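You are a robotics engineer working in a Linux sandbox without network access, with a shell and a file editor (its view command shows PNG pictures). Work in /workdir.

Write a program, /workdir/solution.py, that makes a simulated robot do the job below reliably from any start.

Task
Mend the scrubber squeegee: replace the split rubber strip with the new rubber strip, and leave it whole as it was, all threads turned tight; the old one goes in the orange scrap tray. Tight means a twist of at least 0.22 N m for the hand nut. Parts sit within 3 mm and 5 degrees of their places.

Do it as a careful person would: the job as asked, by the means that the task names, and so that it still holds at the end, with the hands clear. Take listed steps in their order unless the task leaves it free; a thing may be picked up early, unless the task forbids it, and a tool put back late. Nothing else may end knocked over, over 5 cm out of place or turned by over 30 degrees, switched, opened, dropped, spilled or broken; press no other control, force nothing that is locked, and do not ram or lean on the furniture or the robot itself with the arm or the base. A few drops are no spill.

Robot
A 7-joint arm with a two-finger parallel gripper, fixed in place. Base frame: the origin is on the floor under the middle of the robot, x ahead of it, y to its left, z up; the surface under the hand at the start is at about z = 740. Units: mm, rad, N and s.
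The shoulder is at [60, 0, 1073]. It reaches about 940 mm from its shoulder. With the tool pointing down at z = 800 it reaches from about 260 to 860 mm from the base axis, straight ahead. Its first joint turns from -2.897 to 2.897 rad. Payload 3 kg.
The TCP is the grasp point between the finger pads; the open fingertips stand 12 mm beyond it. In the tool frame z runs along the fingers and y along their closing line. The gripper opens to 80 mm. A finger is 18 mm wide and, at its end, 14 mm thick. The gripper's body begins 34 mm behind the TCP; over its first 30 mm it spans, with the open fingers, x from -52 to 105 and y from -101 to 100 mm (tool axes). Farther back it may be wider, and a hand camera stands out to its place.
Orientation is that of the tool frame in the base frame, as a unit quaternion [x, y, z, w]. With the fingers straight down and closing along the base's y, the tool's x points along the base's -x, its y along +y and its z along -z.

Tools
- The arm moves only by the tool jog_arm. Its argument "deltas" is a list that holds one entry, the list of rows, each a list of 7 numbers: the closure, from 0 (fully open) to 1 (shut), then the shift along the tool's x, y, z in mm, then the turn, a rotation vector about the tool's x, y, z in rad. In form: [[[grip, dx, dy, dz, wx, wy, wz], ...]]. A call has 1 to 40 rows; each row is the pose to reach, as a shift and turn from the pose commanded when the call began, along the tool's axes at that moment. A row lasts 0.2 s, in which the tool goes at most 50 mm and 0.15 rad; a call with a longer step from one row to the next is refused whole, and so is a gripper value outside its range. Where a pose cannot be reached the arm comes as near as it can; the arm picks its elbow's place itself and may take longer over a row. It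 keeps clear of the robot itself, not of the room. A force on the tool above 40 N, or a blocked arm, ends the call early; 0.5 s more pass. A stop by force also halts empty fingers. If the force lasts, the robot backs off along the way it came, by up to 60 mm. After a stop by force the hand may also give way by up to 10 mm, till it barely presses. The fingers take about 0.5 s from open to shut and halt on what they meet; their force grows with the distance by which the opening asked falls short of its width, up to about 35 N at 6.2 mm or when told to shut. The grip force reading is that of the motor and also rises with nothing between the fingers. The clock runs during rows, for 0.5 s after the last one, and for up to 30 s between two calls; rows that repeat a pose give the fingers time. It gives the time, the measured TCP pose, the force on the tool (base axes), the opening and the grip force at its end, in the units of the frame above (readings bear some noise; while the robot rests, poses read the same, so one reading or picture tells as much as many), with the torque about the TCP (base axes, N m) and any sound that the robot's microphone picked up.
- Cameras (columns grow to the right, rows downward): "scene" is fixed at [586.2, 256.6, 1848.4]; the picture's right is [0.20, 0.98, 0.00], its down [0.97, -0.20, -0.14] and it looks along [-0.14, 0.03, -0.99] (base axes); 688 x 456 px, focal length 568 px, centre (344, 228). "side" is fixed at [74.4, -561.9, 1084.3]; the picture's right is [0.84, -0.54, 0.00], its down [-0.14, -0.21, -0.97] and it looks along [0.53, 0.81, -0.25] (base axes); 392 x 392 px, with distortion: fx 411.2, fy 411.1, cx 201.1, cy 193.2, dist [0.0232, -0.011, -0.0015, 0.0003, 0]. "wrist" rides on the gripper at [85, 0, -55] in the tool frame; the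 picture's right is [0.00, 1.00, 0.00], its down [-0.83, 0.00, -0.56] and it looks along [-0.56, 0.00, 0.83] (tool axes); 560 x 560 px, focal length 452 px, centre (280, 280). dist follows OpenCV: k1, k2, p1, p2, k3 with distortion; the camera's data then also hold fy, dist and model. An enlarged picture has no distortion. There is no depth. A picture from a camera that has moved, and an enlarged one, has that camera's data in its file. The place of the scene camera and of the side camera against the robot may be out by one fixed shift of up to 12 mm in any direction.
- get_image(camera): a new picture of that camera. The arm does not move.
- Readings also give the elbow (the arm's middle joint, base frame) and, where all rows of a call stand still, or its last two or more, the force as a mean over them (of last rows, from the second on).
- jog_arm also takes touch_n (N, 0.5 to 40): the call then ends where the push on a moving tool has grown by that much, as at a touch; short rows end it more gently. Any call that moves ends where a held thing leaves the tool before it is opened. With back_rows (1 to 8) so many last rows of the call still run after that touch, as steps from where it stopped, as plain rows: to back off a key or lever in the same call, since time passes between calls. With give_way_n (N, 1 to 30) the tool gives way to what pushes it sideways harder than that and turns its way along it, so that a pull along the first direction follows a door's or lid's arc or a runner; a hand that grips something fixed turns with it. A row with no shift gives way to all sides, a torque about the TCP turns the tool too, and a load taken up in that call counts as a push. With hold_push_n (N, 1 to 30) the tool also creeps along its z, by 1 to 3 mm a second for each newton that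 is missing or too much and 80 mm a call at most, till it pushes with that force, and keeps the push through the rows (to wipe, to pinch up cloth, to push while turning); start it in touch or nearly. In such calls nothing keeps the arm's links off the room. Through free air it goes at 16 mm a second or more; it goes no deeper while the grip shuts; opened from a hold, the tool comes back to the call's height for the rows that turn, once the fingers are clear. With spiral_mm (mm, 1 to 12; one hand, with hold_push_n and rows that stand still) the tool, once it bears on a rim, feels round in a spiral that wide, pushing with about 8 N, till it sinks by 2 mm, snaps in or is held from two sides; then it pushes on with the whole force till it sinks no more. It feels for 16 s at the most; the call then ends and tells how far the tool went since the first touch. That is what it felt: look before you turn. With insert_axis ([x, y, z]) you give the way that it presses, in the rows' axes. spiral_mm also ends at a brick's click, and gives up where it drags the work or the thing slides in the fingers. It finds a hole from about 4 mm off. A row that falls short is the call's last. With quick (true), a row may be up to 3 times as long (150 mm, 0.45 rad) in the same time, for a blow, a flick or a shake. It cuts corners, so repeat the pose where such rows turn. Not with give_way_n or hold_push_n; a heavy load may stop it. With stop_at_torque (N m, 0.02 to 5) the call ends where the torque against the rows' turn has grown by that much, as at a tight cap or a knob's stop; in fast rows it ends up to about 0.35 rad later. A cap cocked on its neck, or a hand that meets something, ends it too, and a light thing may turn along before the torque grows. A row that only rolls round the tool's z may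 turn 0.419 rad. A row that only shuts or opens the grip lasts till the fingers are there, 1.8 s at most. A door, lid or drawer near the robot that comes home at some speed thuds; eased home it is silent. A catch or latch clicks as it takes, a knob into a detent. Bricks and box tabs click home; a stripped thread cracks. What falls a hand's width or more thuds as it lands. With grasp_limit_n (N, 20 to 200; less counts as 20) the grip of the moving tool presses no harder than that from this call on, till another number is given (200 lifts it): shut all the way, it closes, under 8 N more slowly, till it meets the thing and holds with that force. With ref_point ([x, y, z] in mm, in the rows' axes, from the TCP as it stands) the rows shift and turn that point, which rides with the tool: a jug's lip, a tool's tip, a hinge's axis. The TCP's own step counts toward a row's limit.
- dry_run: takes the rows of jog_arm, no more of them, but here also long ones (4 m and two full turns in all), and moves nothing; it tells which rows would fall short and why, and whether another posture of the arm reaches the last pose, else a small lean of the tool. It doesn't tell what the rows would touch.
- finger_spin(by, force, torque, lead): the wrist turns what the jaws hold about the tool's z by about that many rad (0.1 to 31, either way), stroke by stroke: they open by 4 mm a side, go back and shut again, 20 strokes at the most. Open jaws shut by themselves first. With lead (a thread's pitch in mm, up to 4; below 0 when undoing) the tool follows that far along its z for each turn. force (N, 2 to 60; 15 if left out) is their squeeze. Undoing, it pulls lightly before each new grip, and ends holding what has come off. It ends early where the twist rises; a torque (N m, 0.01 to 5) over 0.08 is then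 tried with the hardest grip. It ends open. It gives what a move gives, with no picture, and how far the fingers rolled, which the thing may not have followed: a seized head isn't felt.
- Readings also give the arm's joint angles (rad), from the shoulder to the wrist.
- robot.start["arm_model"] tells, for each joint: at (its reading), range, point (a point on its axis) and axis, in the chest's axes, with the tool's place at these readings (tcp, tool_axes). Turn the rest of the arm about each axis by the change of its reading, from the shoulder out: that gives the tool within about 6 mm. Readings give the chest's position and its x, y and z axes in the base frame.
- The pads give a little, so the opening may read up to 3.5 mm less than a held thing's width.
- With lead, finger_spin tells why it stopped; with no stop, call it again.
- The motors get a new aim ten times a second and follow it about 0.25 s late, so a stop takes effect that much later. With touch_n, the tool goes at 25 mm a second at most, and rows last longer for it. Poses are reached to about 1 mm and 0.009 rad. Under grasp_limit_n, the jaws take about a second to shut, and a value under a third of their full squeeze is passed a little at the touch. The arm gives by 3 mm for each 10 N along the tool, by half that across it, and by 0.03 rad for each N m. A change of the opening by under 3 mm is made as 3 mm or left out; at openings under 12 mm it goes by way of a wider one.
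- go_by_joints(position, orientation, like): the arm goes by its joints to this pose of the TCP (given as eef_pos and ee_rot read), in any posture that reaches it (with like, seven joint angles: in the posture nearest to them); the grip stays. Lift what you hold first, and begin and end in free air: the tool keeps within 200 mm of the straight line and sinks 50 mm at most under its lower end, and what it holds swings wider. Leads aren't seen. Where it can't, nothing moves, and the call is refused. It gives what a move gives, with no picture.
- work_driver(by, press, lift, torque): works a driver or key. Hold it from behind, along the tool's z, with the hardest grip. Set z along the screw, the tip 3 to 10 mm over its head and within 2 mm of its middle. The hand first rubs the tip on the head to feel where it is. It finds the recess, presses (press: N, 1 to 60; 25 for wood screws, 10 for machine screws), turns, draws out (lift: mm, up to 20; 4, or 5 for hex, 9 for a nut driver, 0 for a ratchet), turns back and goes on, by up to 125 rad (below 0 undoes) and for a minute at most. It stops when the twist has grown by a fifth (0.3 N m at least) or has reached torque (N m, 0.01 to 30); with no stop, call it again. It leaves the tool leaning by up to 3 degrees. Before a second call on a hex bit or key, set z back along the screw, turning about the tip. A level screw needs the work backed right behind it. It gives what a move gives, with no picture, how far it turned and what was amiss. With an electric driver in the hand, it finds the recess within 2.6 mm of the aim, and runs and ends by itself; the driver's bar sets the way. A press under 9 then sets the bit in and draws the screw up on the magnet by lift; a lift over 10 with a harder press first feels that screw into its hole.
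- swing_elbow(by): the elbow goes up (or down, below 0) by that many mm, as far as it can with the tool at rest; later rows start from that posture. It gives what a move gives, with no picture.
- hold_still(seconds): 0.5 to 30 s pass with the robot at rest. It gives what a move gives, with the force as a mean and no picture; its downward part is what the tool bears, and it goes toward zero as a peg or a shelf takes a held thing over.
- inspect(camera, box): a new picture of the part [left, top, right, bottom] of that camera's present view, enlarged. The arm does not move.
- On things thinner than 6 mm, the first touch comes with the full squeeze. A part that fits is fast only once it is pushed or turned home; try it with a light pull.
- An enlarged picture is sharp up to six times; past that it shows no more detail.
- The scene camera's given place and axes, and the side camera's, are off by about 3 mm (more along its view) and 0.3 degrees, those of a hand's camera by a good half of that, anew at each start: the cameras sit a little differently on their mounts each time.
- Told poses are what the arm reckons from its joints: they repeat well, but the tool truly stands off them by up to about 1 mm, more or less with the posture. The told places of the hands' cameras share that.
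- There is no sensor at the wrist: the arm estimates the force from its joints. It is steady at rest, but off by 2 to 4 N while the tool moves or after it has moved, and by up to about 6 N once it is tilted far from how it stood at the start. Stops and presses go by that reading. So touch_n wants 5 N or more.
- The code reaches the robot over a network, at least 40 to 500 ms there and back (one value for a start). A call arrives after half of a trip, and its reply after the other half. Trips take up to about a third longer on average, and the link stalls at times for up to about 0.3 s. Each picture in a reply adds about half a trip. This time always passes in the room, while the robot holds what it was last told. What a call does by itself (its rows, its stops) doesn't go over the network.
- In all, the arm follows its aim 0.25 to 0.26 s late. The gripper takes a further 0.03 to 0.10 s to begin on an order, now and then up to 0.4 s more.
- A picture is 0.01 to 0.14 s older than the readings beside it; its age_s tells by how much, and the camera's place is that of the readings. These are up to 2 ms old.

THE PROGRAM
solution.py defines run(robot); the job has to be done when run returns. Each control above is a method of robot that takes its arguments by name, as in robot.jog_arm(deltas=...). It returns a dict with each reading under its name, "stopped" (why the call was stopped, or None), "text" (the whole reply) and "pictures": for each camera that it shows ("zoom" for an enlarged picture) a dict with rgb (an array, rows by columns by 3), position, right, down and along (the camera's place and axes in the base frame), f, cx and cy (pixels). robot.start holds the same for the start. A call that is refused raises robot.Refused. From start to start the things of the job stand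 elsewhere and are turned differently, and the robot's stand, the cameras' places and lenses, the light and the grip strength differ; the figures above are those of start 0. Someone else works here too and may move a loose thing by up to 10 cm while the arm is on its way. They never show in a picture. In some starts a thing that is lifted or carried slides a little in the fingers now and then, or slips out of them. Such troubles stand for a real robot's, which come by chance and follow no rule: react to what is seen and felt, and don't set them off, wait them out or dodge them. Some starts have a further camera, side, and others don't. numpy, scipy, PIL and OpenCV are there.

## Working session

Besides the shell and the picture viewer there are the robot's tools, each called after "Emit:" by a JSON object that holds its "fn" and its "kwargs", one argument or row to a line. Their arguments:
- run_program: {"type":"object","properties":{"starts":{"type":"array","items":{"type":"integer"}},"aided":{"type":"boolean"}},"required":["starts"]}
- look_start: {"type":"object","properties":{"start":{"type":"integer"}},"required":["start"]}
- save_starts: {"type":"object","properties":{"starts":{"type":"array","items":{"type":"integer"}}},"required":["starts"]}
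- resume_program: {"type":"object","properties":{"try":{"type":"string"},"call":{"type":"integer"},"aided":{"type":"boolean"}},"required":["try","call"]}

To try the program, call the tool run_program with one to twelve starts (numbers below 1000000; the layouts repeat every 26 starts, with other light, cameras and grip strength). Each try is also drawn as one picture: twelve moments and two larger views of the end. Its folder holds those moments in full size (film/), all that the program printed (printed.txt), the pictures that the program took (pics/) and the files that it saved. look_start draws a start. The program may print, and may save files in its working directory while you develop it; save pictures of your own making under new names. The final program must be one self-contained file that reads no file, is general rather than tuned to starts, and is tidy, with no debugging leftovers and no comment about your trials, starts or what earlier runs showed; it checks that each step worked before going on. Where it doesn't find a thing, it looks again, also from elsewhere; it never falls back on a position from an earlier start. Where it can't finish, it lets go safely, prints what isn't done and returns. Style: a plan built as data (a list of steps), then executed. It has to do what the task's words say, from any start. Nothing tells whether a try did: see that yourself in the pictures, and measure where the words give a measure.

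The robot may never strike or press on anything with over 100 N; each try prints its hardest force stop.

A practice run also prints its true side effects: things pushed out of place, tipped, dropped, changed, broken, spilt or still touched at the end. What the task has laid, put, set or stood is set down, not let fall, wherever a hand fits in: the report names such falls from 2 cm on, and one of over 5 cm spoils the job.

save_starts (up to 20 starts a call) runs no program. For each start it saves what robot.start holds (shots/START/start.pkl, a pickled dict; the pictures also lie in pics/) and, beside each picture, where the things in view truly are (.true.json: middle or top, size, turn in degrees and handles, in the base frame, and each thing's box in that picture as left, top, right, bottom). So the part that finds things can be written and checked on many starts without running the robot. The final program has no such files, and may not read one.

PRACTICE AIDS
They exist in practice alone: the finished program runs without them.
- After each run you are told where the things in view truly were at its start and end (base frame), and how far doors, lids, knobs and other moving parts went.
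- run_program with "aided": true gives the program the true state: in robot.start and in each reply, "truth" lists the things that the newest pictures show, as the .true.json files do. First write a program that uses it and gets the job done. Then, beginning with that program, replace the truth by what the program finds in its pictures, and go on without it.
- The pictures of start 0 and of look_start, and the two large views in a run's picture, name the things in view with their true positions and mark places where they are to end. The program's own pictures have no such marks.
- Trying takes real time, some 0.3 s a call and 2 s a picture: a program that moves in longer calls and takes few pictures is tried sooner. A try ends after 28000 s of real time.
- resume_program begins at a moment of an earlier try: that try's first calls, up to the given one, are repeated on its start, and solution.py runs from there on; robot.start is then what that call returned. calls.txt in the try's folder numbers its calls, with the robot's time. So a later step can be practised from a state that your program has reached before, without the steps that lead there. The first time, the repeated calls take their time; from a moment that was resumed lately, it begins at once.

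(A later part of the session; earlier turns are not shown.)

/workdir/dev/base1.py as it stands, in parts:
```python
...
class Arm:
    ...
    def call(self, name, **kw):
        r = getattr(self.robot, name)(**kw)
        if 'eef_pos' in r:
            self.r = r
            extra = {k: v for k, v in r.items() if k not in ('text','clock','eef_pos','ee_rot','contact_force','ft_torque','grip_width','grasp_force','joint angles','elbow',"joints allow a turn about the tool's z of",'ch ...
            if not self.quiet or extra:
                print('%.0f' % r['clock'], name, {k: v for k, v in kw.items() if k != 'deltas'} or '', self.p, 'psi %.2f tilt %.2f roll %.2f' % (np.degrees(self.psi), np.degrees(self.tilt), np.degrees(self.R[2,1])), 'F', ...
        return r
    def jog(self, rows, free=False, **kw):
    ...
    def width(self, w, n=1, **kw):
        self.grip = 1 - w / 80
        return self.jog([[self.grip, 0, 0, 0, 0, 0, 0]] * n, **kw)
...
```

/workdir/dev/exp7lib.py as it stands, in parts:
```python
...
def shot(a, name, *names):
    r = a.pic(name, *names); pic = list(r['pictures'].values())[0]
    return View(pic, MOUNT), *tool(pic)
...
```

```bash
cd /workdir; cut -c1-260 runs/011_start0/printed.txt | head -120; ls runs/011_start0
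```

```text
432 jog_arm  [493.8 169.8 847.9] psi 183.67 tilt -0.11 roll -0.12 F [-0.9, -0.8, -0.4] T [0.23, -0.12, 0.13] w 50.5 0.1 q37 -0.185 0.257 
433 jog_arm  [492.8 169.9 817.3] psi 183.78 tilt 0.01 roll -0.23 F [-0.8, -0.7, 0.3] T [0.2, -0.32, -0.03] w 50.5 0.1 q37 -0.159 0.225 
      T hand nut [430.0, 287.0, 748.0] 116.0 0 [740.0, 757.0]
      T hand nut [438.0, 166.0, 748.0] 116.0 0 [740.0, 757.0]
   nut [438.64 166.22 757.  ] 1.3897107842000866 12.83281120892344
435 jog_arm  [439.3 166.3 782.6] psi 183.90 tilt -0.23 roll -0.12 F [-1.5, -0.2, 0.8] T [0.17, -0.38, 0.11] w 50.5 0.1 q37 -0.134 0.204 
437 jog_arm {'touch_n': 8} [439.3 165.8 754.7] psi 183.90 tilt -0.11 roll -0.12 F [-0.8, -1.0, 0.5] T [0.19, -0.07, -0.07] w 50.5 0.1 q37 -0.08 0.175 
438 jog_arm  [439.2 165.8 754.7] psi 183.90 tilt -0.11 roll -0.12 F [-0.7, -0.8, 0.3] T [0.18, -0.06, -0.07] w 31.0 35.1 q37 -0.08 0.175 {'mean force': [-0.81, -0.9, 0.4]}
      T hand nut [430.0, 287.0, 748.0] 116.0 0 [740.0, 757.0]
      T hand nut [438.0, 166.0, 748.0] 116.0 0 [740.0, 757.0]
   held [ 0.82  0.05 -1.89] [439.16 166.65 757.  ] 1.086454877146032 8.455434426249163
440 jog_arm  [438.6 165.5 850.1] psi 183.90 tilt -0.11 roll -0.23 F [-0.3, -0.5, 0.1] T [0.17, -0.03, 0.0] w 31.0 35.2 q37 -0.241 0.319 
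446 jog_arm  [526.4 133.7 849.7] psi 330.68 tilt -0.16 roll 0.28 F [-1.4, -0.3, -0.3] T [0.19, -0.27, 0.1] w 31.0 35.0 q37 0.003 -2.349 
447 jog_arm  [525.6 133.7 821.6] psi 331.04 tilt -0.03 roll -0.11 F [-1.3, -0.4, 0.1] T [0.12, -0.11, 0.01] w 31.0 35.0 q37 0.01 -2.354 
      T hand nut [430.0, 287.0, 748.0] 116.0 0 [740.0, 757.0]
      T hand nut [527.0, 133.0, 815.0] -97.0 0 [807.0, 824.0]
   held [ 0.78  0.   -1.89] [526.67 133.65 823.47] 1.508034786511193 9.813825545189435 err [-0.97  0.2  -0.  ]
449 jog_arm  [525.4 133.7 821.4] psi 331.04 tilt -0.11 roll 0.03 F [-1.2, -0.4, 0.2] T [0.12, -0.11, 0.02] w 31.0 34.7 q37 0.01 -2.354 
      T hand nut [430.0, 287.0, 748.0] 116.0 0 [740.0, 757.0]
      T hand nut [527.0, 133.0, 815.0] -97.0 0 [807.0, 824.0]
   held [ 0.8   0.04 -1.89] [526.56 133.71 823.39] 1.4911955052980934 9.880213580766089 err [-0.86  0.14 -0.  ]
450 jog_arm  [524.6 133.9 821.3] psi 331.04 tilt 0.00 roll 0.00 F [-0.8, -0.6, -0.1] T [0.12, -0.21, -0.04] w 31.0 35.4 q37 0.01 -2.353 
      T hand nut [430.0, 287.0, 748.0] 116.0 0 [740.0, 757.0]
      T hand nut [526.0, 134.0, 815.0] -97.0 0 [806.0, 824.0]
   held [ 0.78  0.   -1.89] [525.87 134.08 823.5 ] 1.5099907234481933 9.969409466186782 err [-0.17 -0.23 -0.  ]
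453 jog_arm {'touch_n': 6} [524.1 133.7 811.5] psi 331.04 tilt -0.14 roll -0.08 F [-1.4, -0.8, 2.2] T [-0.01, -0.21, -0.17] w 31.0 35.0 q37 0.014 -2.353 {'stopped': "stopped in row 9: the force on the tool changed by as much as was asked; the commanded pose no
       aim err [-0.42 -0.26 12.72] [0.14 0.08 0.  ]
      T scrubber squeegee [533.0, 234.0, 771.0] -86.0 0 [740.0, 802.0]
      T hand nut [430.0, 287.0, 748.0] 116.0 0 [740.0, 757.0]
      T hand nut [525.0, 133.0, 805.0] -97.0 0 [797.0, 814.0]
   nut top [524.47 134.09 813.75]
456 jog_arm {'stop_at_torque': 0.3} [524.9 134.3 811.5] psi 277.70 tilt -0.08 roll -0.09 F [-1.1, 0.5, -0.4] T [0.01, -0.26, 0.0] w 31.0 34.2 q37 -0.131 -1.511 {'stopped': 'stopped in row 3: the torque grew by the amount asked; the commanded pose is now the me
       aim err [0.8 0.6 0.5] [ -0.02  -0.34 126.67]
460 jog_arm  [525.1 134.7 812.2] psi 94.78 tilt 0.07 roll 0.25 F [-0.8, -0.8, -1.3] T [0.2, -0.08, -0.16] w 45.9 0.1 q37 1.353 -3.646 {'out of reach, approached as far as the arm can': 'row 9 (row 9: joint 7 at its end (1 is at the shoulder); short by 0.0 mm a
462 jog_arm {'stop_at_torque': 0.3} [525.6 133.7 810.8] psi 399.73 tilt 0.03 roll 0.25 F [-1.0, 0.2, 2.9] T [-0.02, -0.22, -0.03] w 31.0 34.5 q37 1.342 -2.684 {'stopped': 'stopped in row 3: the torque grew by the amount asked; the commanded pose is now the mea
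       aim err [ 0.7 -0.6 -0.2] [ -0.43   0.03 122.03]
      T scrubber squeegee [532.0, 234.0, 771.0] -86.0 0 [740.0, 802.0]
      T hand nut [430.0, 287.0, 748.0] 116.0 0 [740.0, 757.0]
      T hand nut [525.0, 133.0, 805.0] 153.0 0 [797.0, 814.0]
464 hold_still {'seconds': 1} [525.6 133.7 810.8] psi 399.62 tilt 0.03 roll 0.25 F [-1.0, 0.0, 0.9] T [-0.12, -0.13, 0.03] w 31.0 35.4 q37 1.342 -2.684 {'mean force': [-0.88, -0.08, 0.92]}
466 jog_arm  [526.3 132.6 810.8] psi 399.62 tilt 0.03 roll 0.25 F [-0.7, 0.4, 0.5] T [-0.08, -0.14, -0.03] w 45.9 0.0 q37 1.342 -2.688 {'mean force': [-0.77, 0.16, 0.8]}
467 jog_arm  [525.4 132.4 841.4] psi 399.62 tilt 0.07 roll 0.15 F [-0.7, -0.8, -0.1] T [0.21, -0.2, 0.03] w 45.9 0.0 q37 1.41 -2.702 
       aim err [-0.2 -1.3  0.6] [-0.07 -0.15  0.  ]
      T scrubber squeegee [532.0, 234.0, 771.0] -86.0 0 [740.0, 802.0]
      T hand nut [430.0, 287.0, 748.0] 116.0 0 [740.0, 757.0]
      T hand nut [525.0, 133.0, 805.0] 153.0 0 [797.0, 814.0]
calls.txt
film
film.png
my_n_done.png
my_n_grip.png
my_n_hover0.png
my_n_hover1.png
my_n_hover2.png
my_n_look.png
my_n_on.png
my_n_turn0.png
n_done.pkl
n_grip.pkl
n_hover0.pkl
n_hover1.pkl
n_hover2.pkl
n_look.pkl
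n_on.pkl
n_turn0.pkl
pics
printed.txt
solution.py
```

```bash
cd /workdir; cut -c1-170 runs/009_start0/printed.txt | sed -n 8,22p; cat runs/011_start0/calls.txt | tail -12; grep -n "finger_spin" -A3 runs/00[5-8]_start0/printed.txt | cut -c1-700 | head -30
```

```text
25 jog_arm  [526.  132.7 830.7] psi 150.93 tilt -0.11 roll 0.03 F [0.5, -1.0, 0.7] T [0.07, -0.16, -0.02] w 49.9 0.0 q37 -0.588 0.48 
27 jog_arm  [526.  132.8 804.2] psi 151.18 tilt -0.11 roll 0.03 F [-0.9, -1.2, 0.7] T [0.04, -0.34, -0.1] w 49.9 0.1 q37 -0.511 0.419 
29 jog_arm  [525.7 132.4 804.4] psi 151.18 tilt -0.14 roll -0.08 F [0.3, -1.0, 0.7] T [-0.04, -0.18, 0.0] w 32.5 35.2 q37 -0.515 0.421 {'mean force': [-1.02, -1.12, 0.9]}
30 jog_arm  [525.7 132.4 804.4] psi 152.09 tilt -0.08 roll -0.33 F [-1.2, -0.8, 0.9] T [0.04, -0.35, -0.13] w 32.5 34.6 q37 -0.515 0.412 
31 jog_arm  [525.7 132.4 804.4] psi 153.07 tilt 0.22 roll -0.05 F [-1.6, -1.2, 1.9] T [-0.02, -0.21, -0.15] w 32.5 35.1 q37 -0.506 0.389 
32 jog_arm  [525.6 132.5 804.5] psi 154.46 tilt -0.25 roll -0.06 F [-1.8, 0.1, 1.5] T [-0.03, -0.21, -0.16] w 32.2 34.6 q37 -0.504 0.372 
33 jog_arm  [525.6 132.5 804.5] psi 155.51 tilt -0.09 roll 0.14 F [-0.9, -0.7, 1.7] T [0.16, -0.36, -0.04] w 32.2 34.4 q37 -0.497 0.353 
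34 jog_arm  [525.8 132.4 804.5] psi 156.57 tilt -0.09 roll 0.14 F [0.1, -0.6, 1.2] T [0.15, -0.2, -0.05] w 32.2 33.9 q37 -0.492 0.335 
36 jog_arm  [526.1 132.3 804.5] psi 157.74 tilt -0.11 roll 0.02 F [0.4, -1.5, 1.2] T [0.13, -0.25, 0.05] w 31.9 33.1 q37 -0.489 0.319 
36 jog_arm  [526.3 132.3 804.5] psi 158.91 tilt -0.11 roll 0.02 F [0.6, -1.9, 0.6] T [0.19, -0.2, -0.02] w 31.9 32.6 q37 -0.485 0.302 
38 jog_arm  [526.2 132.3 804.5] psi 160.30 tilt -0.11 roll 0.02 F [0.0, -2.1, 0.8] T [0.11, -0.09, -0.02] w 31.6 31.8 q37 -0.482 0.281 
118 jog_arm {'touch_n': 8} [526.1 133.  832. ] psi 331.62 tilt -0.08 roll 0.14 F [-1.6, -0.9, -0.5] T [0.04, -0.35, -0.15] w 31.0 34.8 q37 0.173 -2.288 
      T scrubber squeegee [533.0, 234.0, 771.0] -86.0 0 [740.0, 802.0]
      T hand nut [512.0, 333.0, 799.0] -86.0 0 [791.0, 808.0]
      T hand nut [527.0, 133.0, 826.0] -96.0 0 [817.0, 834.0]
234 450.2 s jog_arm
235 450.5 s get_image
236 453.4 s jog_arm
237 453.7 s get_image
238 455.6 s jog_arm
239 460.1 s jog_arm
240 461.9 s jog_arm
241 462.2 s get_image
242 464.4 s hold_still
243 466.4 s jog_arm
244 467.4 s jog_arm
245 467.8 s get_image
runs/005_start0/printed.txt:8:>> finger_spin {'by': -31, 'force': 15, 'torque': 0.6, 'lead': -1} pics [] real 27.9
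runs/005_start0/printed.txt-9-    clock: 72.2 | eef_pos: [523.2, 132.3, 808.9] | ee_rot: [0.846, 0.533, -0.008, -0.001] | contact_force: [-1.1, -0.9, 1.3] | mean force: [-1.15, -0.89, 1.39] | ft_torque: [0.09, -0.25, -0.17] | grip_width: 51.5 | grasp_force: 0.1 | joint angles: [-0.597, 0.496, 0.784, 2.391, -0.747, 0.524, -3.461] | fingers rolled: -16.755 | strokes: 6
runs/005_start0/printed.txt-10-    EXTRA {'mean force': [-1.15, -0.89, 1.39], 'fingers rolled': -16.755, 'strokes': 6}
runs/005_start0/printed.txt-11->> get_image {'camera': 'wrist'} pics ['wrist'] real 0.5
--
runs/005_start0/printed.txt:15:>> finger_spin {'by': -31, 'force': 15, 'torque': 0.6, 'lead': -1} pics [] real 20.4
runs/005_start0/printed.txt-16-    clock: 135.1 | eef_pos: [522.6, 132.7, 811.5] | ee_rot: [0.846, 0.533, -0.006, 0.002] | contact_force: [-1.2, 0.1, 0.3] | mean force: [-1.24, 0.08, 0.31] | ft_torque: [0.11, -0.21, -0.25] | grip_width: 51.5 | grasp_force: 0.0 | joint angles: [-0.642, 0.508, 0.829, 2.393, -0.794, 0.541, -3.428] | fingers rolled: -12.566 | strokes: 5
runs/005_start0/printed.txt-17-    EXTRA {'mean force': [-1.24, 0.08, 0.31], 'fingers rolled': -12.566, 'strokes': 5}
runs/005_start0/printed.txt-18->> get_image {'camera': 'wrist'} pics ['wrist'] real 0.5
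--
runs/005_start0/printed.txt:22:>> finger_spin {'by': -31, 'force': 15, 'torque': 0.6, 'lead': -1} pics [] real 15.5
runs/005_start0/printed.txt-23-    clock: 181.6 | eef_pos: [522.4, 133.1, 818.9] | ee_rot: [0.847, 0.531, -0.005, 0.008] | contact_force: [-0.4, -0.7, 0.1] | ft_torque: [0.15, -0.23, 0.04] | grip_width: 33.5 | grasp_force: 17.0 | joint angles: [-0.658, 0.489, 0.853, 2.398, -0.787, 0.552, -3.423] | fingers rolled: -9.425 | strokes: 4 | stopped: it has come off its thread and is still held
runs/005_start0/printed.txt-24-    EXTRA {'stopped': 'it has come off its thread and is still held', 'fingers rolled': -9.425, 'strokes': 4}
runs/005_start0/printed.txt-25->> get_image {'camera': 'wrist'} pics ['wrist'] real 0.5
```

```bash
cd /workdir/dev; cat > exp9.py <<'EOF'
def run(robot):
    a = Arm(robot); a.grip = 1
    g0 = 1 - 46 / 80
    S = np.array([525.7, 133.85, 802])
    for i in range(10):
        a.jog([[1, 0, 0, 0.5 * j / 8, 0, 0, np.pi * j / 8] for j in range(1, 9)] + [[1, 0, 0, 0.5, 0, 0, np.pi]] * 2)
        if i % 3 == 0:
            V, p, R = shot(a, f'n_turn{i}', 'nut', 'scrubber')
        a.jog([[g0, 0, 0, 0, 0, 0, 0]] + [[g0, 0, 0, 0, 0, 0, -np.pi * j / 8] for j in range(1, 9)] + [[g0, 0, 0, 0, 0, 0, -np.pi], [1, 0, 0, 0, 0, 0, -np.pi]])
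    shot(a, f'n_before', 'nut', 'scrubber')
    for i in range(3):
        r = a.call('finger_spin', by=12, force=20, torque=0.35, lead=1); print(r['text'])
        shot(a, f'n_spun{i}', 'nut', 'scrubber')
        if r['stopped']: break
    a.ap, a.aR = a.p, a.R
    a.width(0)
    for j in range(14):
        a.jog([[1, 0, 0, 0, 0, 0, 0.03]] * 3)
    shot(a, 'n_done', 'nut', 'scrubber')
    a.width(46)
EOF
cat base1.py vis0.py exp7lib.py exp9.py > ../solution.py
```

```text
(no output)
```

Emit:
{"fn": "resume_program", "kwargs": {
  "try": "011_start0",
  "call": 236,
  "aided": true
}}

```text
start 0: the program ran to its end; ended at 576 s after 44 calls; force stops 0; side effects: none; picture: runs/012_start0/film.png
truly, at the start (base frame, mm): scrubber squeegee middle [533.0, 234.0, 771.0], turned -86.0 degrees; new rubber strip middle [486.0, 626.0, 756.0], turned -177.0 degrees; clamp bar middle [519.0, 233.0, 786.0], turned -86.0 degrees; hand nut middle [512.0, 332.0, 799.0], turned -86.0 degrees; hand nut middle [526.0, 133.0, 799.0], turned -86.0 degrees; split rubber strip middle [511.0, 232.0, 778.0], turned -86.0 degrees; orange scrap tray top [524.0, -58.0, 744.0], turned -96.0 degrees
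truly, at the end (base frame, mm): scrubber squeegee middle [532.0, 234.0, 771.0], turned -87.0 degrees; new rubber strip middle [511.0, 234.0, 778.0], turned -87.0 degrees; clamp bar middle [519.0, 234.0, 786.0], turned -87.0 degrees; hand nut middle [430.0, 287.0, 748.0], turned 116.0 degrees; hand nut middle [523.0, 133.0, 799.0], turned -138.0 degrees; split rubber strip middle [525.0, -57.0, 746.0], turned 174.0 degrees; orange scrap tray top [524.0, -56.0, 744.0], turned -96.0 degrees; scrap tray middle [524.0, -56.0, 755.0], turned -96.0 degrees; squeegee leaflet middle [763.0, 353.0, 873.0], turned -94.0 degrees
.1, 0.38] w 30.7 34.6 q37 -0.278 0.316 {'mean force': [0.16, -1.58, 0.25]}
558 jog_arm  [523.7 133.4 811.3] psi 166.33 tilt 0.00 roll 0.00 F [-1.0, -2.1, 0.6] T [0.15, -0.04, 0.36] w 30.7 35.0 q37 -0.283 0.34 {'mean force': [-0.05, -1.79, 0.46]}
560 jog_arm  [523.7 133.4 811.3] psi 164.71 tilt 0.00 roll 0.00 F [-3.9, -0.7, 2.0] T [-0.18, 0.11, 0.44] w 30.7 35.1 q37 -0.286 0.365 {'mean force': [-3.14, -1.17, 0.98]}
561 jog_arm  [523.7 133.4 811.3] psi 162.75 tilt 0.11 roll -0.02 F [-4.5, -0.7, 1.5] T [0.4, 0.03, 0.38] w 31.0 35.2 q37 -0.291 0.393 {'mean force': [-4.17, -0.58, 1.65]}
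562 jog_arm  [523.7 133.4 811.3] psi 161.24 tilt 0.23 roll -0.04 F [-5.1, -0.6, 2.0] T [0.34, -0.19, 0.48] w 31.0 34.7 q37 -0.297 0.417 {'mean force': [-4.54, -0.26, 1.64]}
564 jog_arm  [523.7 133.4 811.3] psi 159.38 tilt 0.23 roll -0.04 F [-6.2, 0.6, 3.4] T [-0.07, 0.04, 0.58] w 31.0 35.1 q37 -0.302 0.445 {'mean force': [-4.41, 0.81, 1.23]}
565 jog_arm  [523.8 133.4 811.3] psi 158.10 tilt 0.36 roll 0.05 F [-4.4, 0.6, 1.1] T [-0.08, -0.05, 0.51] w 31.0 35.2 q37 -0.305 0.463 {'mean force': [-4.27, 0.44, 1.26]}
567 jog_arm  [523.3 133.3 811.3] psi 156.23 tilt 0.09 roll -0.14 F [-3.5, -1.2, 0.9] T [0.6, -0.35, 0.42] w 31.0 35.3 q37 -0.312 0.496 {'mean force': [-2.05, -0.57, 1.33]}
568 jog_arm  [523.2 133.2 811.3] psi 154.46 tilt 0.34 roll -0.08 F [-3.3, -2.5, 0.2] T [0.31, -0.15, 0.63] w 31.0 35.1 q37 -0.318 0.522 {'mean force': [-4.83, -3.02, 1.08]}
570 jog_arm  [523.4 133.1 811.3] psi 152.82 tilt -0.17 roll -0.20 F [-4.5, -2.5, 2.3] T [0.02, 0.09, 0.46] w 31.3 35.1 q37 -0.326 0.555 {'mean force': [-3.41, -2.41, 0.76]}
571 jog_arm  [523.8 132.9 811.3] psi 150.93 tilt 0.22 roll -0.06 F [-3.6, -2.7, 1.1] T [0.04, -0.06, 0.59] w 31.6 34.9 q37 -0.326 0.572 {'mean force': [-3.6, -2.58, 1.02]}
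572 jog_arm  [524.  132.6 811.2] psi 149.15 tilt 0.11 roll -0.03 F [-2.1, -3.2, 2.0] T [-0.05, 0.11, 0.49] w 31.6 34.9 q37 -0.333 0.602 {'mean force': [-1.26, -2.97, 0.5]}
574 jog_arm  [524.1 132.4 811.2] psi 147.48 tilt 0.08 roll -0.14 F [0.4, -3.5, 0.2] T [0.24, -0.1, 0.6] w 31.9 35.0 q37 -0.339 0.628 {'mean force': [-0.78, -3.9, 0.45]}
      T scrubber squeegee [532.0, 234.0, 771.0] -87.0 0 [740.0, 802.0]
      T hand nut [430.0, 287.0, 748.0] 116.0 0 [740.0, 757.0]
      T hand nut [523.0, 133.0, 799.0] -138.0 0 [791.0, 808.0]
576 jog_arm  [524.  132.4 811.3] psi 147.23 tilt 0.22 roll -0.06 F [0.8, -0.5, 0.3] T [0.1, -0.03, 0.02] w 45.9 0.0 q37 -0.339 0.632 {'mean force': [0.51, -0.56, 0.16]}
```

```bash
cd /workdir; cut -c1-420 runs/012_start0/printed.txt | head -120
```

```text
455 jog_arm  [525.  132.1 816.1] psi 151.04 tilt -0.03 roll -0.11 F [-0.8, -6.2, 0.7] T [0.07, 0.02, -0.02] w 30.7 35.2 q37 -0.552 0.445 {'mean force': [-0.67, -6.09, 0.8]}
      T scrubber squeegee [532.0, 234.0, 771.0] -87.0 0 [740.0, 802.0]
      T hand nut [430.0, 287.0, 748.0] 116.0 0 [740.0, 757.0]
      T hand nut [524.0, 133.0, 805.0] 83.0 0 [796.0, 813.0]
460 jog_arm  [524.2 133.4 816.1] psi 331.18 tilt 0.00 roll 0.00 F [-1.4, -2.8, -0.3] T [0.08, -0.02, -0.05] w 30.7 35.0 q37 0.044 -2.334 {'mean force': [-0.91, -1.61, -0.2]}
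463 jog_arm  [524.1 133.3 815.5] psi 150.82 tilt 0.05 roll -0.25 F [-2.4, -4.6, -0.2] T [-0.04, -0.21, -0.12] w 30.7 34.9 q37 -0.534 0.461 {'mean force': [-2.4, -4.23, -0.18]}
467 jog_arm  [524.2 133.7 815.4] psi 331.29 tilt -0.08 roll 0.14 F [-1.1, -2.6, 0.6] T [0.06, -0.28, -0.05] w 30.7 35.2 q37 0.054 -2.33 {'mean force': [-1.14, -1.36, 0.58]}
470 jog_arm  [524.5 133.6 814.6] psi 150.82 tilt -0.14 roll -0.08 F [-2.6, -3.5, -0.1] T [0.1, -0.27, 0.1] w 30.7 34.7 q37 -0.531 0.463 {'mean force': [-2.31, -3.58, -0.05]}
474 jog_arm  [524.1 133.9 815.1] psi 331.04 tilt -0.02 roll 0.36 F [-1.9, -3.4, 0.5] T [0.31, -0.19, 0.26] w 30.7 34.6 q37 0.065 -2.311 {'mean force': [-1.39, -1.64, 0.39]}
477 jog_arm  [524.7 133.5 814.5] psi 150.68 tilt 0.03 roll 0.11 F [0.8, -4.0, 1.0] T [0.1, -0.22, 0.05] w 30.7 35.0 q37 -0.534 0.454 {'mean force': [-2.97, -3.46, 1.15]}
      T scrubber squeegee [533.0, 235.0, 771.0] -86.0 0 [740.0, 802.0]
      T hand nut [430.0, 287.0, 748.0] 116.0 0 [740.0, 757.0]
      T hand nut [525.0, 134.0, 803.0] -97.0 0 [795.0, 812.0]
481 jog_arm  [523.8 133.7 814.7] psi 331.29 tilt 0.03 roll 0.11 F [-1.9, -3.3, 0.9] T [0.24, -0.17, -0.04] w 30.7 34.7 q37 0.061 -2.316 {'mean force': [-1.75, -2.24, 1.07]}
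484 jog_arm  [524.7 133.1 814.1] psi 151.04 tilt 0.11 roll -0.03 F [-2.4, -2.7, -0.2] T [0.13, -0.25, -0.03] w 30.7 34.6 q37 -0.529 0.45 {'mean force': [-2.06, -3.02, 0.03]}
488 jog_arm  [524.2 133.5 814.4] psi 331.18 tilt 0.06 roll 0.22 F [-1.7, -2.0, 0.6] T [-0.13, -0.25, -0.03] w 30.7 35.5 q37 0.068 -2.307 {'mean force': [-1.5, -0.61, 0.43]}
491 jog_arm  [524.4 133.4 813.8] psi 151.04 tilt 0.11 roll -0.03 F [-2.6, -4.2, 0.6] T [0.18, -0.21, -0.17] w 30.7 35.1 q37 -0.506 0.464 {'mean force': [-2.58, -4.13, 0.44]}
495 jog_arm  [524.4 133.7 813.5] psi 331.40 tilt -0.11 roll 0.03 F [-1.8, -0.8, 0.1] T [0.14, -0.18, 0.1] w 30.7 35.4 q37 0.059 -2.325 {'mean force': [-1.82, -1.04, 0.21]}
498 jog_arm  [524.7 133.5 813. ] psi 150.93 tilt -0.03 roll -0.11 F [-3.1, -2.6, 0.3] T [-0.01, -0.2, 0.01] w 30.7 34.9 q37 -0.522 0.457 {'mean force': [-2.97, -2.59, 0.26]}
      T scrubber squeegee [533.0, 235.0, 771.0] -86.0 0 [740.0, 802.0]
      T hand nut [430.0, 287.0, 748.0] 116.0 0 [740.0, 757.0]
      T hand nut [525.0, 134.0, 802.0] 83.0 0 [793.0, 810.0]
502 jog_arm  [524.4 133.6 813.5] psi 331.18 tilt 0.14 roll 0.08 F [-2.4, -0.4, 0.0] T [-0.11, -0.44, -0.16] w 30.7 35.1 q37 0.047 -2.323 {'mean force': [-2.08, -0.46, 0.12]}
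505 jog_arm  [524.7 133.2 813. ] psi 150.57 tilt 0.11 roll -0.03 F [-2.3, -3.3, -0.1] T [0.01, -0.07, -0.05] w 30.7 34.6 q37 -0.527 0.452 {'mean force': [-2.5, -3.12, -0.15]}
509 jog_arm  [524.1 133.7 812.6] psi 331.18 tilt -0.05 roll 0.25 F [-2.0, -4.0, 0.7] T [0.18, -0.08, 0.04] w 30.7 35.0 q37 0.068 -2.309 {'mean force': [-1.77, -2.73, 0.5]}
512 jog_arm  [524.6 133.3 812.2] psi 150.68 tilt 0.25 roll 0.05 F [-2.4, -3.4, -1.0] T [0.18, -0.19, -0.2] w 30.7 35.1 q37 -0.508 0.456 {'mean force': [-2.36, -3.3, -0.96]}
516 jog_arm  [524.5 133.6 812.2] psi 331.04 tilt -0.08 roll 0.14 F [-1.5, -2.6, 0.2] T [-0.02, -0.01, 0.05] w 30.7 34.7 q37 0.051 -2.328 {'mean force': [-1.11, -1.29, -0.05]}
519 jog_arm  [524.6 133.8 811.6] psi 151.04 tilt -0.06 roll -0.22 F [-1.6, -3.6, 0.5] T [0.18, -0.28, 0.08] w 30.7 35.1 q37 -0.503 0.466 {'mean force': [-1.67, -3.56, 0.56]}
      T scrubber squeegee [533.0, 235.0, 771.0] -86.0 0 [740.0, 802.0]
      T hand nut [430.0, 287.0, 748.0] 116.0 0 [740.0, 757.0]
      T hand nut [525.0, 134.0, 800.0] -98.0 0 [792.0, 809.0]
523 jog_arm  [524.3 134.  812.1] psi 330.93 tilt 0.17 roll 0.19 F [-1.3, -1.6, -0.2] T [0.01, -0.02, 0.21] w 31.0 34.9 q37 0.07 -2.295 {'mean force': [-1.06, -1.54, 0.07]}
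      T scrubber squeegee [533.0, 235.0, 771.0] -86.0 0 [740.0, 802.0]
      T hand nut [430.0, 287.0, 748.0] 116.0 0 [740.0, 757.0]
      T hand nut [525.0, 134.0, 800.0] -98.0 0 [792.0, 809.0]
551 finger_spin {'by': 12, 'force': 20, 'torque': 0.35, 'lead': 1} [524.4 133.6 811.6] psi 170.82 tilt 0.00 roll 0.00 F [-0.8, -1.1, 0.5] T [0.17, -0.09, -0.08] w 48.0 0.2 q37 -0.269 0.271 {'stopped': 'the twist at the wrist rose to the torque asked for', 'mean force': [-0.78, -1.03, 0.53], 'fingers rolled': 6.545, 'strokes': 4}
clock: 551.4
eef_pos: [524.4, 133.6, 811.6]
ee_rot: [0.08, 0.997, 0.0, 0.0]
contact_force: [-0.8, -1.1, 0.5]
mean force: [-0.78, -1.03, 0.53]
ft_torque: [0.17, -0.09, -0.08]
grip_width: 48.0
grasp_force: 0.2
joint angles: [0.585, 0.339, -0.269, 2.442, 0.237, 0.382, 0.271]
elbow: [222.2, 81.0, 1345.0]
chest position: [-0.1, 0.0, 1073.0]
chest axes: [[1.0, 0.0, 0.0], [0.0, 1.0, 0.0], [0.0, 0.0, 1.0]]
fingers rolled: 6.545
strokes: 4
stopped: the twist at the wrist rose to the torque asked for
      T scrubber squeegee [533.0, 234.0, 771.0] -86.0 0 [740.0, 802.0]
      T hand nut [430.0, 287.0, 748.0] 116.0 0 [740.0, 757.0]
      T hand nut [525.0, 134.0, 799.0] -122.0 0 [791.0, 808.0]
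554 jog_arm  [524.4 133.6 811.6] psi 170.82 tilt 0.00 roll 0.00 F [-1.8, -1.7, 2.3] T [0.08, -0.04, -0.18] w 30.7 35.0 q37 -0.269 0.271 {'mean force': [-0.8, -1.09, 0.86]}
555 jog_arm  [524.3 133.6 811.5] psi 169.56 tilt 0.00 roll 0.00 F [0.4, -0.6, -0.2] T [-0.19, 0.1, 0.3] w 30.7 35.0 q37 -0.272 0.288 {'mean force': [0.01, -1.26, 0.15]}
557 jog_arm  [524.2 133.6 811.5] psi 167.94 tilt 0.00 roll 0.00 F [-1.1, -1.9, 1.7] T [-0.09, 0.1, 0.38] w 30.7 34.6 q37 -0.278 0.316 {'mean force': [0.16, -1.58, 0.25]}
558 jog_arm  [523.7 133.4 811.3] psi 166.33 tilt 0.00 roll 0.00 F [-1.0, -2.1, 0.6] T [0.15, -0.04, 0.36] w 30.7 35.0 q37 -0.283 0.34 {'mean force': [-0.05, -1.79, 0.46]}
560 jog_arm  [523.7 133.4 811.3] psi 164.71 tilt 0.00 roll 0.00 F [-3.9, -0.7, 2.0] T [-0.18, 0.11, 0.44] w 30.7 35.1 q37 -0.286 0.365 {'mean force': [-3.14, -1.17, 0.98]}
561 jog_arm  [523.7 133.4 811.3] psi 162.75 tilt 0.11 roll -0.02 F [-4.5, -0.7, 1.5] T [0.4, 0.03, 0.38] w 31.0 35.2 q37 -0.291 0.393 {'mean force': [-4.17, -0.58, 1.65]}
562 jog_arm  [523.7 133.4 811.3] psi 161.24 tilt 0.23 roll -0.04 F [-5.1, -0.6, 2.0] T [0.34, -0.19, 0.48] w 31.0 34.7 q37 -0.297 0.417 {'mean force': [-4.54, -0.26, 1.64]}
564 jog_arm  [523.7 133.4 811.3] psi 159.38 tilt 0.23 roll -0.04 F [-6.2, 0.6, 3.4] T [-0.07, 0.04, 0.58] w 31.0 35.1 q37 -0.302 0.445 {'mean force': [-4.41, 0.81, 1.23]}
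565 jog_arm  [523.8 133.4 811.3] psi 158.10 tilt 0.36 roll 0.05 F [-4.4, 0.6, 1.1] T [-0.08, -0.05, 0.51] w 31.0 35.2 q37 -0.305 0.463 {'mean force': [-4.27, 0.44, 1.26]}
567 jog_arm  [523.3 133.3 811.3] psi 156.23 tilt 0.09 roll -0.14 F [-3.5, -1.2, 0.9] T [0.6, -0.35, 0.42] w 31.0 35.3 q37 -0.312 0.496 {'mean force': [-2.05, -0.57, 1.33]}
568 jog_arm  [523.2 133.2 811.3] psi 154.46 tilt 0.34 roll -0.08 F [-3.3, -2.5, 0.2] T [0.31, -0.15, 0.63] w 31.0 35.1 q37 -0.318 0.522 {'mean force': [-4.83, -3.02, 1.08]}
570 jog_arm  [523.4 133.1 811.3] psi 152.82 tilt -0.17 roll -0.20 F [-4.5, -2.5, 2.3] T [0.02, 0.09, 0.46] w 31.3 35.1 q37 -0.326 0.555 {'mean force': [-3.41, -2.41, 0.76]}
571 jog_arm  [523.8 132.9 811.3] psi 150.93 tilt 0.22 roll -0.06 F [-3.6, -2.7, 1.1] T [0.04, -0.06, 0.59] w 31.6 34.9 q37 -0.326 0.572 {'mean force': [-3.6, -2.58, 1.02]}
572 jog_arm  [524.  132.6 811.2] psi 149.15 tilt 0.11 roll -0.03 F [-2.1, -3.2, 2.0] T [-0.05, 0.11, 0.49] w 31.6 34.9 q37 -0.333 0.602 {'mean force': [-1.26, -2.97, 0.5]}
574 jog_arm  [524.1 132.4 811.2] psi 147.48 tilt 0.08 roll -0.14 F [0.4, -3.5, 0.2] T [0.24, -0.1, 0.6] w 31.9 35.0 q37 -0.339 0.628 {'mean force': [-0.78, -3.9, 0.45]}
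      T scrubber squeegee [532.0, 234.0, 771.0] -87.0 0 [740.0, 802.0]
      T hand nut [430.0, 287.0, 748.0] 116.0 0 [740.0, 757.0]
      T hand nut [523.0, 133.0, 799.0] -138.0 0 [791.0, 808.0]
576 jog_arm  [524.  132.4 811.3] psi 147.23 tilt 0.22 roll -0.06 F [0.8, -0.5, 0.3] T [0.1, -0.03, 0.02] w 45.9 0.0 q37 -0.339 0.632 {'mean force': [0.51, -0.56, 0.16]}
```

```bash
cd /workdir/dev; tail -2 ../runs/012_start0/calls.txt; cat > exp10.py <<'EOF'
def run(robot):
    a = Arm(robot); print(a.p, a.psi)
    a.quiet = True
    T = [a.call('hold_still', seconds=0.5)['ft_torque'] for i in range(10)]; print(np.array(T).T)
    T = [a.call('hold_still', seconds=2)['ft_torque'] for i in range(6)]; print(np.array(T).T)
    a.quiet = False
    a.jog([[1 - 46 / 80, 0, 0, 0, 0, 0, -np.pi * j / 8] for j in range(1, 9)])
    a.width(0)
    for j in range(16):
        a.quiet = True
        a.jog([[1, 0, 0, 0, 0, 0, 0.06]] * 3)
        T = [a.call('hold_still', seconds=0.5)['ft_torque'][2] for i in range(4)]
        print(j, np.degrees(a.psi).round(1), a.r['mean force'], a.r['grip_width'], T, np.mean(T).round(2))
        if j % 2: shot(a, f'n_done', 'nut', 'scrubber')
    a.width(46)
EOF
cat base1.py vis0.py exp7lib.py exp10.py > ../solution.py
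```

```text
279 574.3 s get_image
280 576.1 s jog_arm
```

Emit:
{"fn": "resume_program", "kwargs": {
  "try": "012_start0",
  "call": 280,
  "aided": true
}}

```text
start 0: the program ran to its end; ended at 725 s after 107 calls; force stops 0; side effects: none; picture: runs/013_start0/film.png
truly, at the start (base frame, mm): scrubber squeegee middle [533.0, 234.0, 771.0], turned -86.0 degrees; new rubber strip middle [486.0, 626.0, 756.0], turned -177.0 degrees; clamp bar middle [519.0, 233.0, 786.0], turned -86.0 degrees; hand nut middle [512.0, 332.0, 799.0], turned -86.0 degrees; hand nut middle [526.0, 133.0, 799.0], turned -86.0 degrees; split rubber strip middle [511.0, 232.0, 778.0], turned -86.0 degrees; orange scrap tray top [524.0, -58.0, 744.0], turned -96.0 degrees
truly, at the end (base frame, mm): scrubber squeegee middle [533.0, 233.0, 771.0], turned -87.0 degrees; new rubber strip middle [512.0, 233.0, 778.0], turned -87.0 degrees; clamp bar middle [520.0, 233.0, 786.0], turned -87.0 degrees; hand nut middle [430.0, 287.0, 748.0], turned 116.0 degrees; hand nut middle [524.0, 133.0, 799.0], turned -143.0 degrees; split rubber strip middle [525.0, -57.0, 746.0], turned 174.0 degrees; orange scrap tray top [524.0, -56.0, 744.0], turned -96.0 degrees; scrap tray middle [524.0, -56.0, 755.0], turned -96.0 degrees; squeegee leaflet middle [763.0, 353.0, 873.0], turned -94.0 degrees
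2.0]
      T hand nut [430.0, 287.0, 748.0] 116.0 0 [740.0, 757.0]
      T hand nut [525.0, 133.0, 799.0] -142.0 0 [791.0, 808.0]
711 jog_arm  [524.2 133.4 811.3] psi 275.91 tilt -0.01 roll 0.16 F [-1.1, -0.3, 0.0] T [0.07, -0.47, 0.51] w 32.2 34.9 q37 0.084 -1.342 {'mean force': [-1.85, -0.96, 0.27]}
713 hold_still {'seconds': 0.5} [523.9 133.2 811.3] psi 275.59 tilt -0.01 roll 0.16 F [-4.4, -1.1, 0.8] T [0.11, -0.59, 0.41] w 32.2 35.0 q37 0.084 -1.339 {'mean force': [-2.4, -0.61, 0.68]}
714 hold_still {'seconds': 0.5} [523.8 133.2 811.2] psi 275.51 tilt -0.01 roll 0.16 F [-3.5, -0.9, -0.2] T [0.06, -0.65, 0.34] w 32.2 34.6 q37 0.082 -1.335 {'mean force': [-3.38, -0.97, 0.75]}
715 hold_still {'seconds': 0.5} [523.8 133.2 811.2] psi 275.43 tilt -0.01 roll 0.16 F [-2.4, -0.7, -0.1] T [0.17, 0.03, 0.2] w 32.2 34.9 q37 0.082 -1.335 {'mean force': [-3.75, -1.09, 0.8]}
717 hold_still {'seconds': 0.5} [523.8 133.2 811.2] psi 275.43 tilt -0.01 roll 0.16 F [-4.8, -1.4, -0.3] T [0.1, -0.6, 0.34] w 32.2 34.3 q37 0.082 -1.335 {'mean force': [-3.92, -1.17, 0.73]}
14 275.4 [-3.92, -1.17, 0.73] 32.2 [0.41, 0.34, 0.2, 0.34] 0.32
718 jog_arm  [523.8 133.6 811.3] psi 272.27 tilt 0.08 roll 0.24 F [-4.9, -1.2, -0.3] T [0.14, -0.6, 0.45] w 32.5 35.2 q37 0.073 -1.283 {'mean force': [-4.73, -1.52, 0.19]}
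719 hold_still {'seconds': 0.5} [523.8 133.6 811.3] psi 271.94 tilt 0.08 roll 0.24 F [-3.9, -0.5, -0.3] T [0.08, -0.41, 0.2] w 32.5 35.2 q37 0.072 -1.278 {'mean force': [-5.45, -1.06, 0.72]}
721 hold_still {'seconds': 0.5} [524.  133.5 811.3] psi 271.78 tilt 0.16 roll 0.33 F [-8.2, -2.0, 3.7] T [0.21, -0.31, 0.32] w 32.5 35.0 q37 0.072 -1.276 {'mean force': [-5.68, -1.08, 0.71]}
722 hold_still {'seconds': 0.5} [524.2 133.5 811.3] psi 271.70 tilt 0.16 roll 0.16 F [-6.9, -2.2, 2.9] T [0.22, -0.15, 0.24] w 32.5 35.0 q37 0.072 -1.276 {'mean force': [-5.06, -1.42, 0.63]}
723 hold_still {'seconds': 0.5} [524.2 133.5 811.3] psi 271.70 tilt 0.08 roll 0.24 F [-0.5, 0.2, -0.2] T [0.13, -0.3, 0.05] w 32.5 34.7 q37 0.072 -1.276 {'mean force': [-4.11, -1.47, 0.55]}
15 271.7 [-4.11, -1.47, 0.55] 32.5 [0.2, 0.32, 0.24, 0.05] 0.2
      T scrubber squeegee [533.0, 233.0, 771.0] -87.0 0 [740.0, 802.0]
      T hand nut [430.0, 287.0, 748.0] 116.0 0 [740.0, 757.0]
      T hand nut [525.0, 133.0, 799.0] -143.0 0 [791.0, 808.0]
725 jog_arm  [524.3 133.4 811.5] psi 271.62 tilt 0.08 roll 0.24 F [-1.5, -1.0, -0.3] T [0.18, -0.33, -0.03] w 45.6 0.0 q37 0.072 -1.274 {'mean force': [-1.95, -1.09, -0.19]}
```

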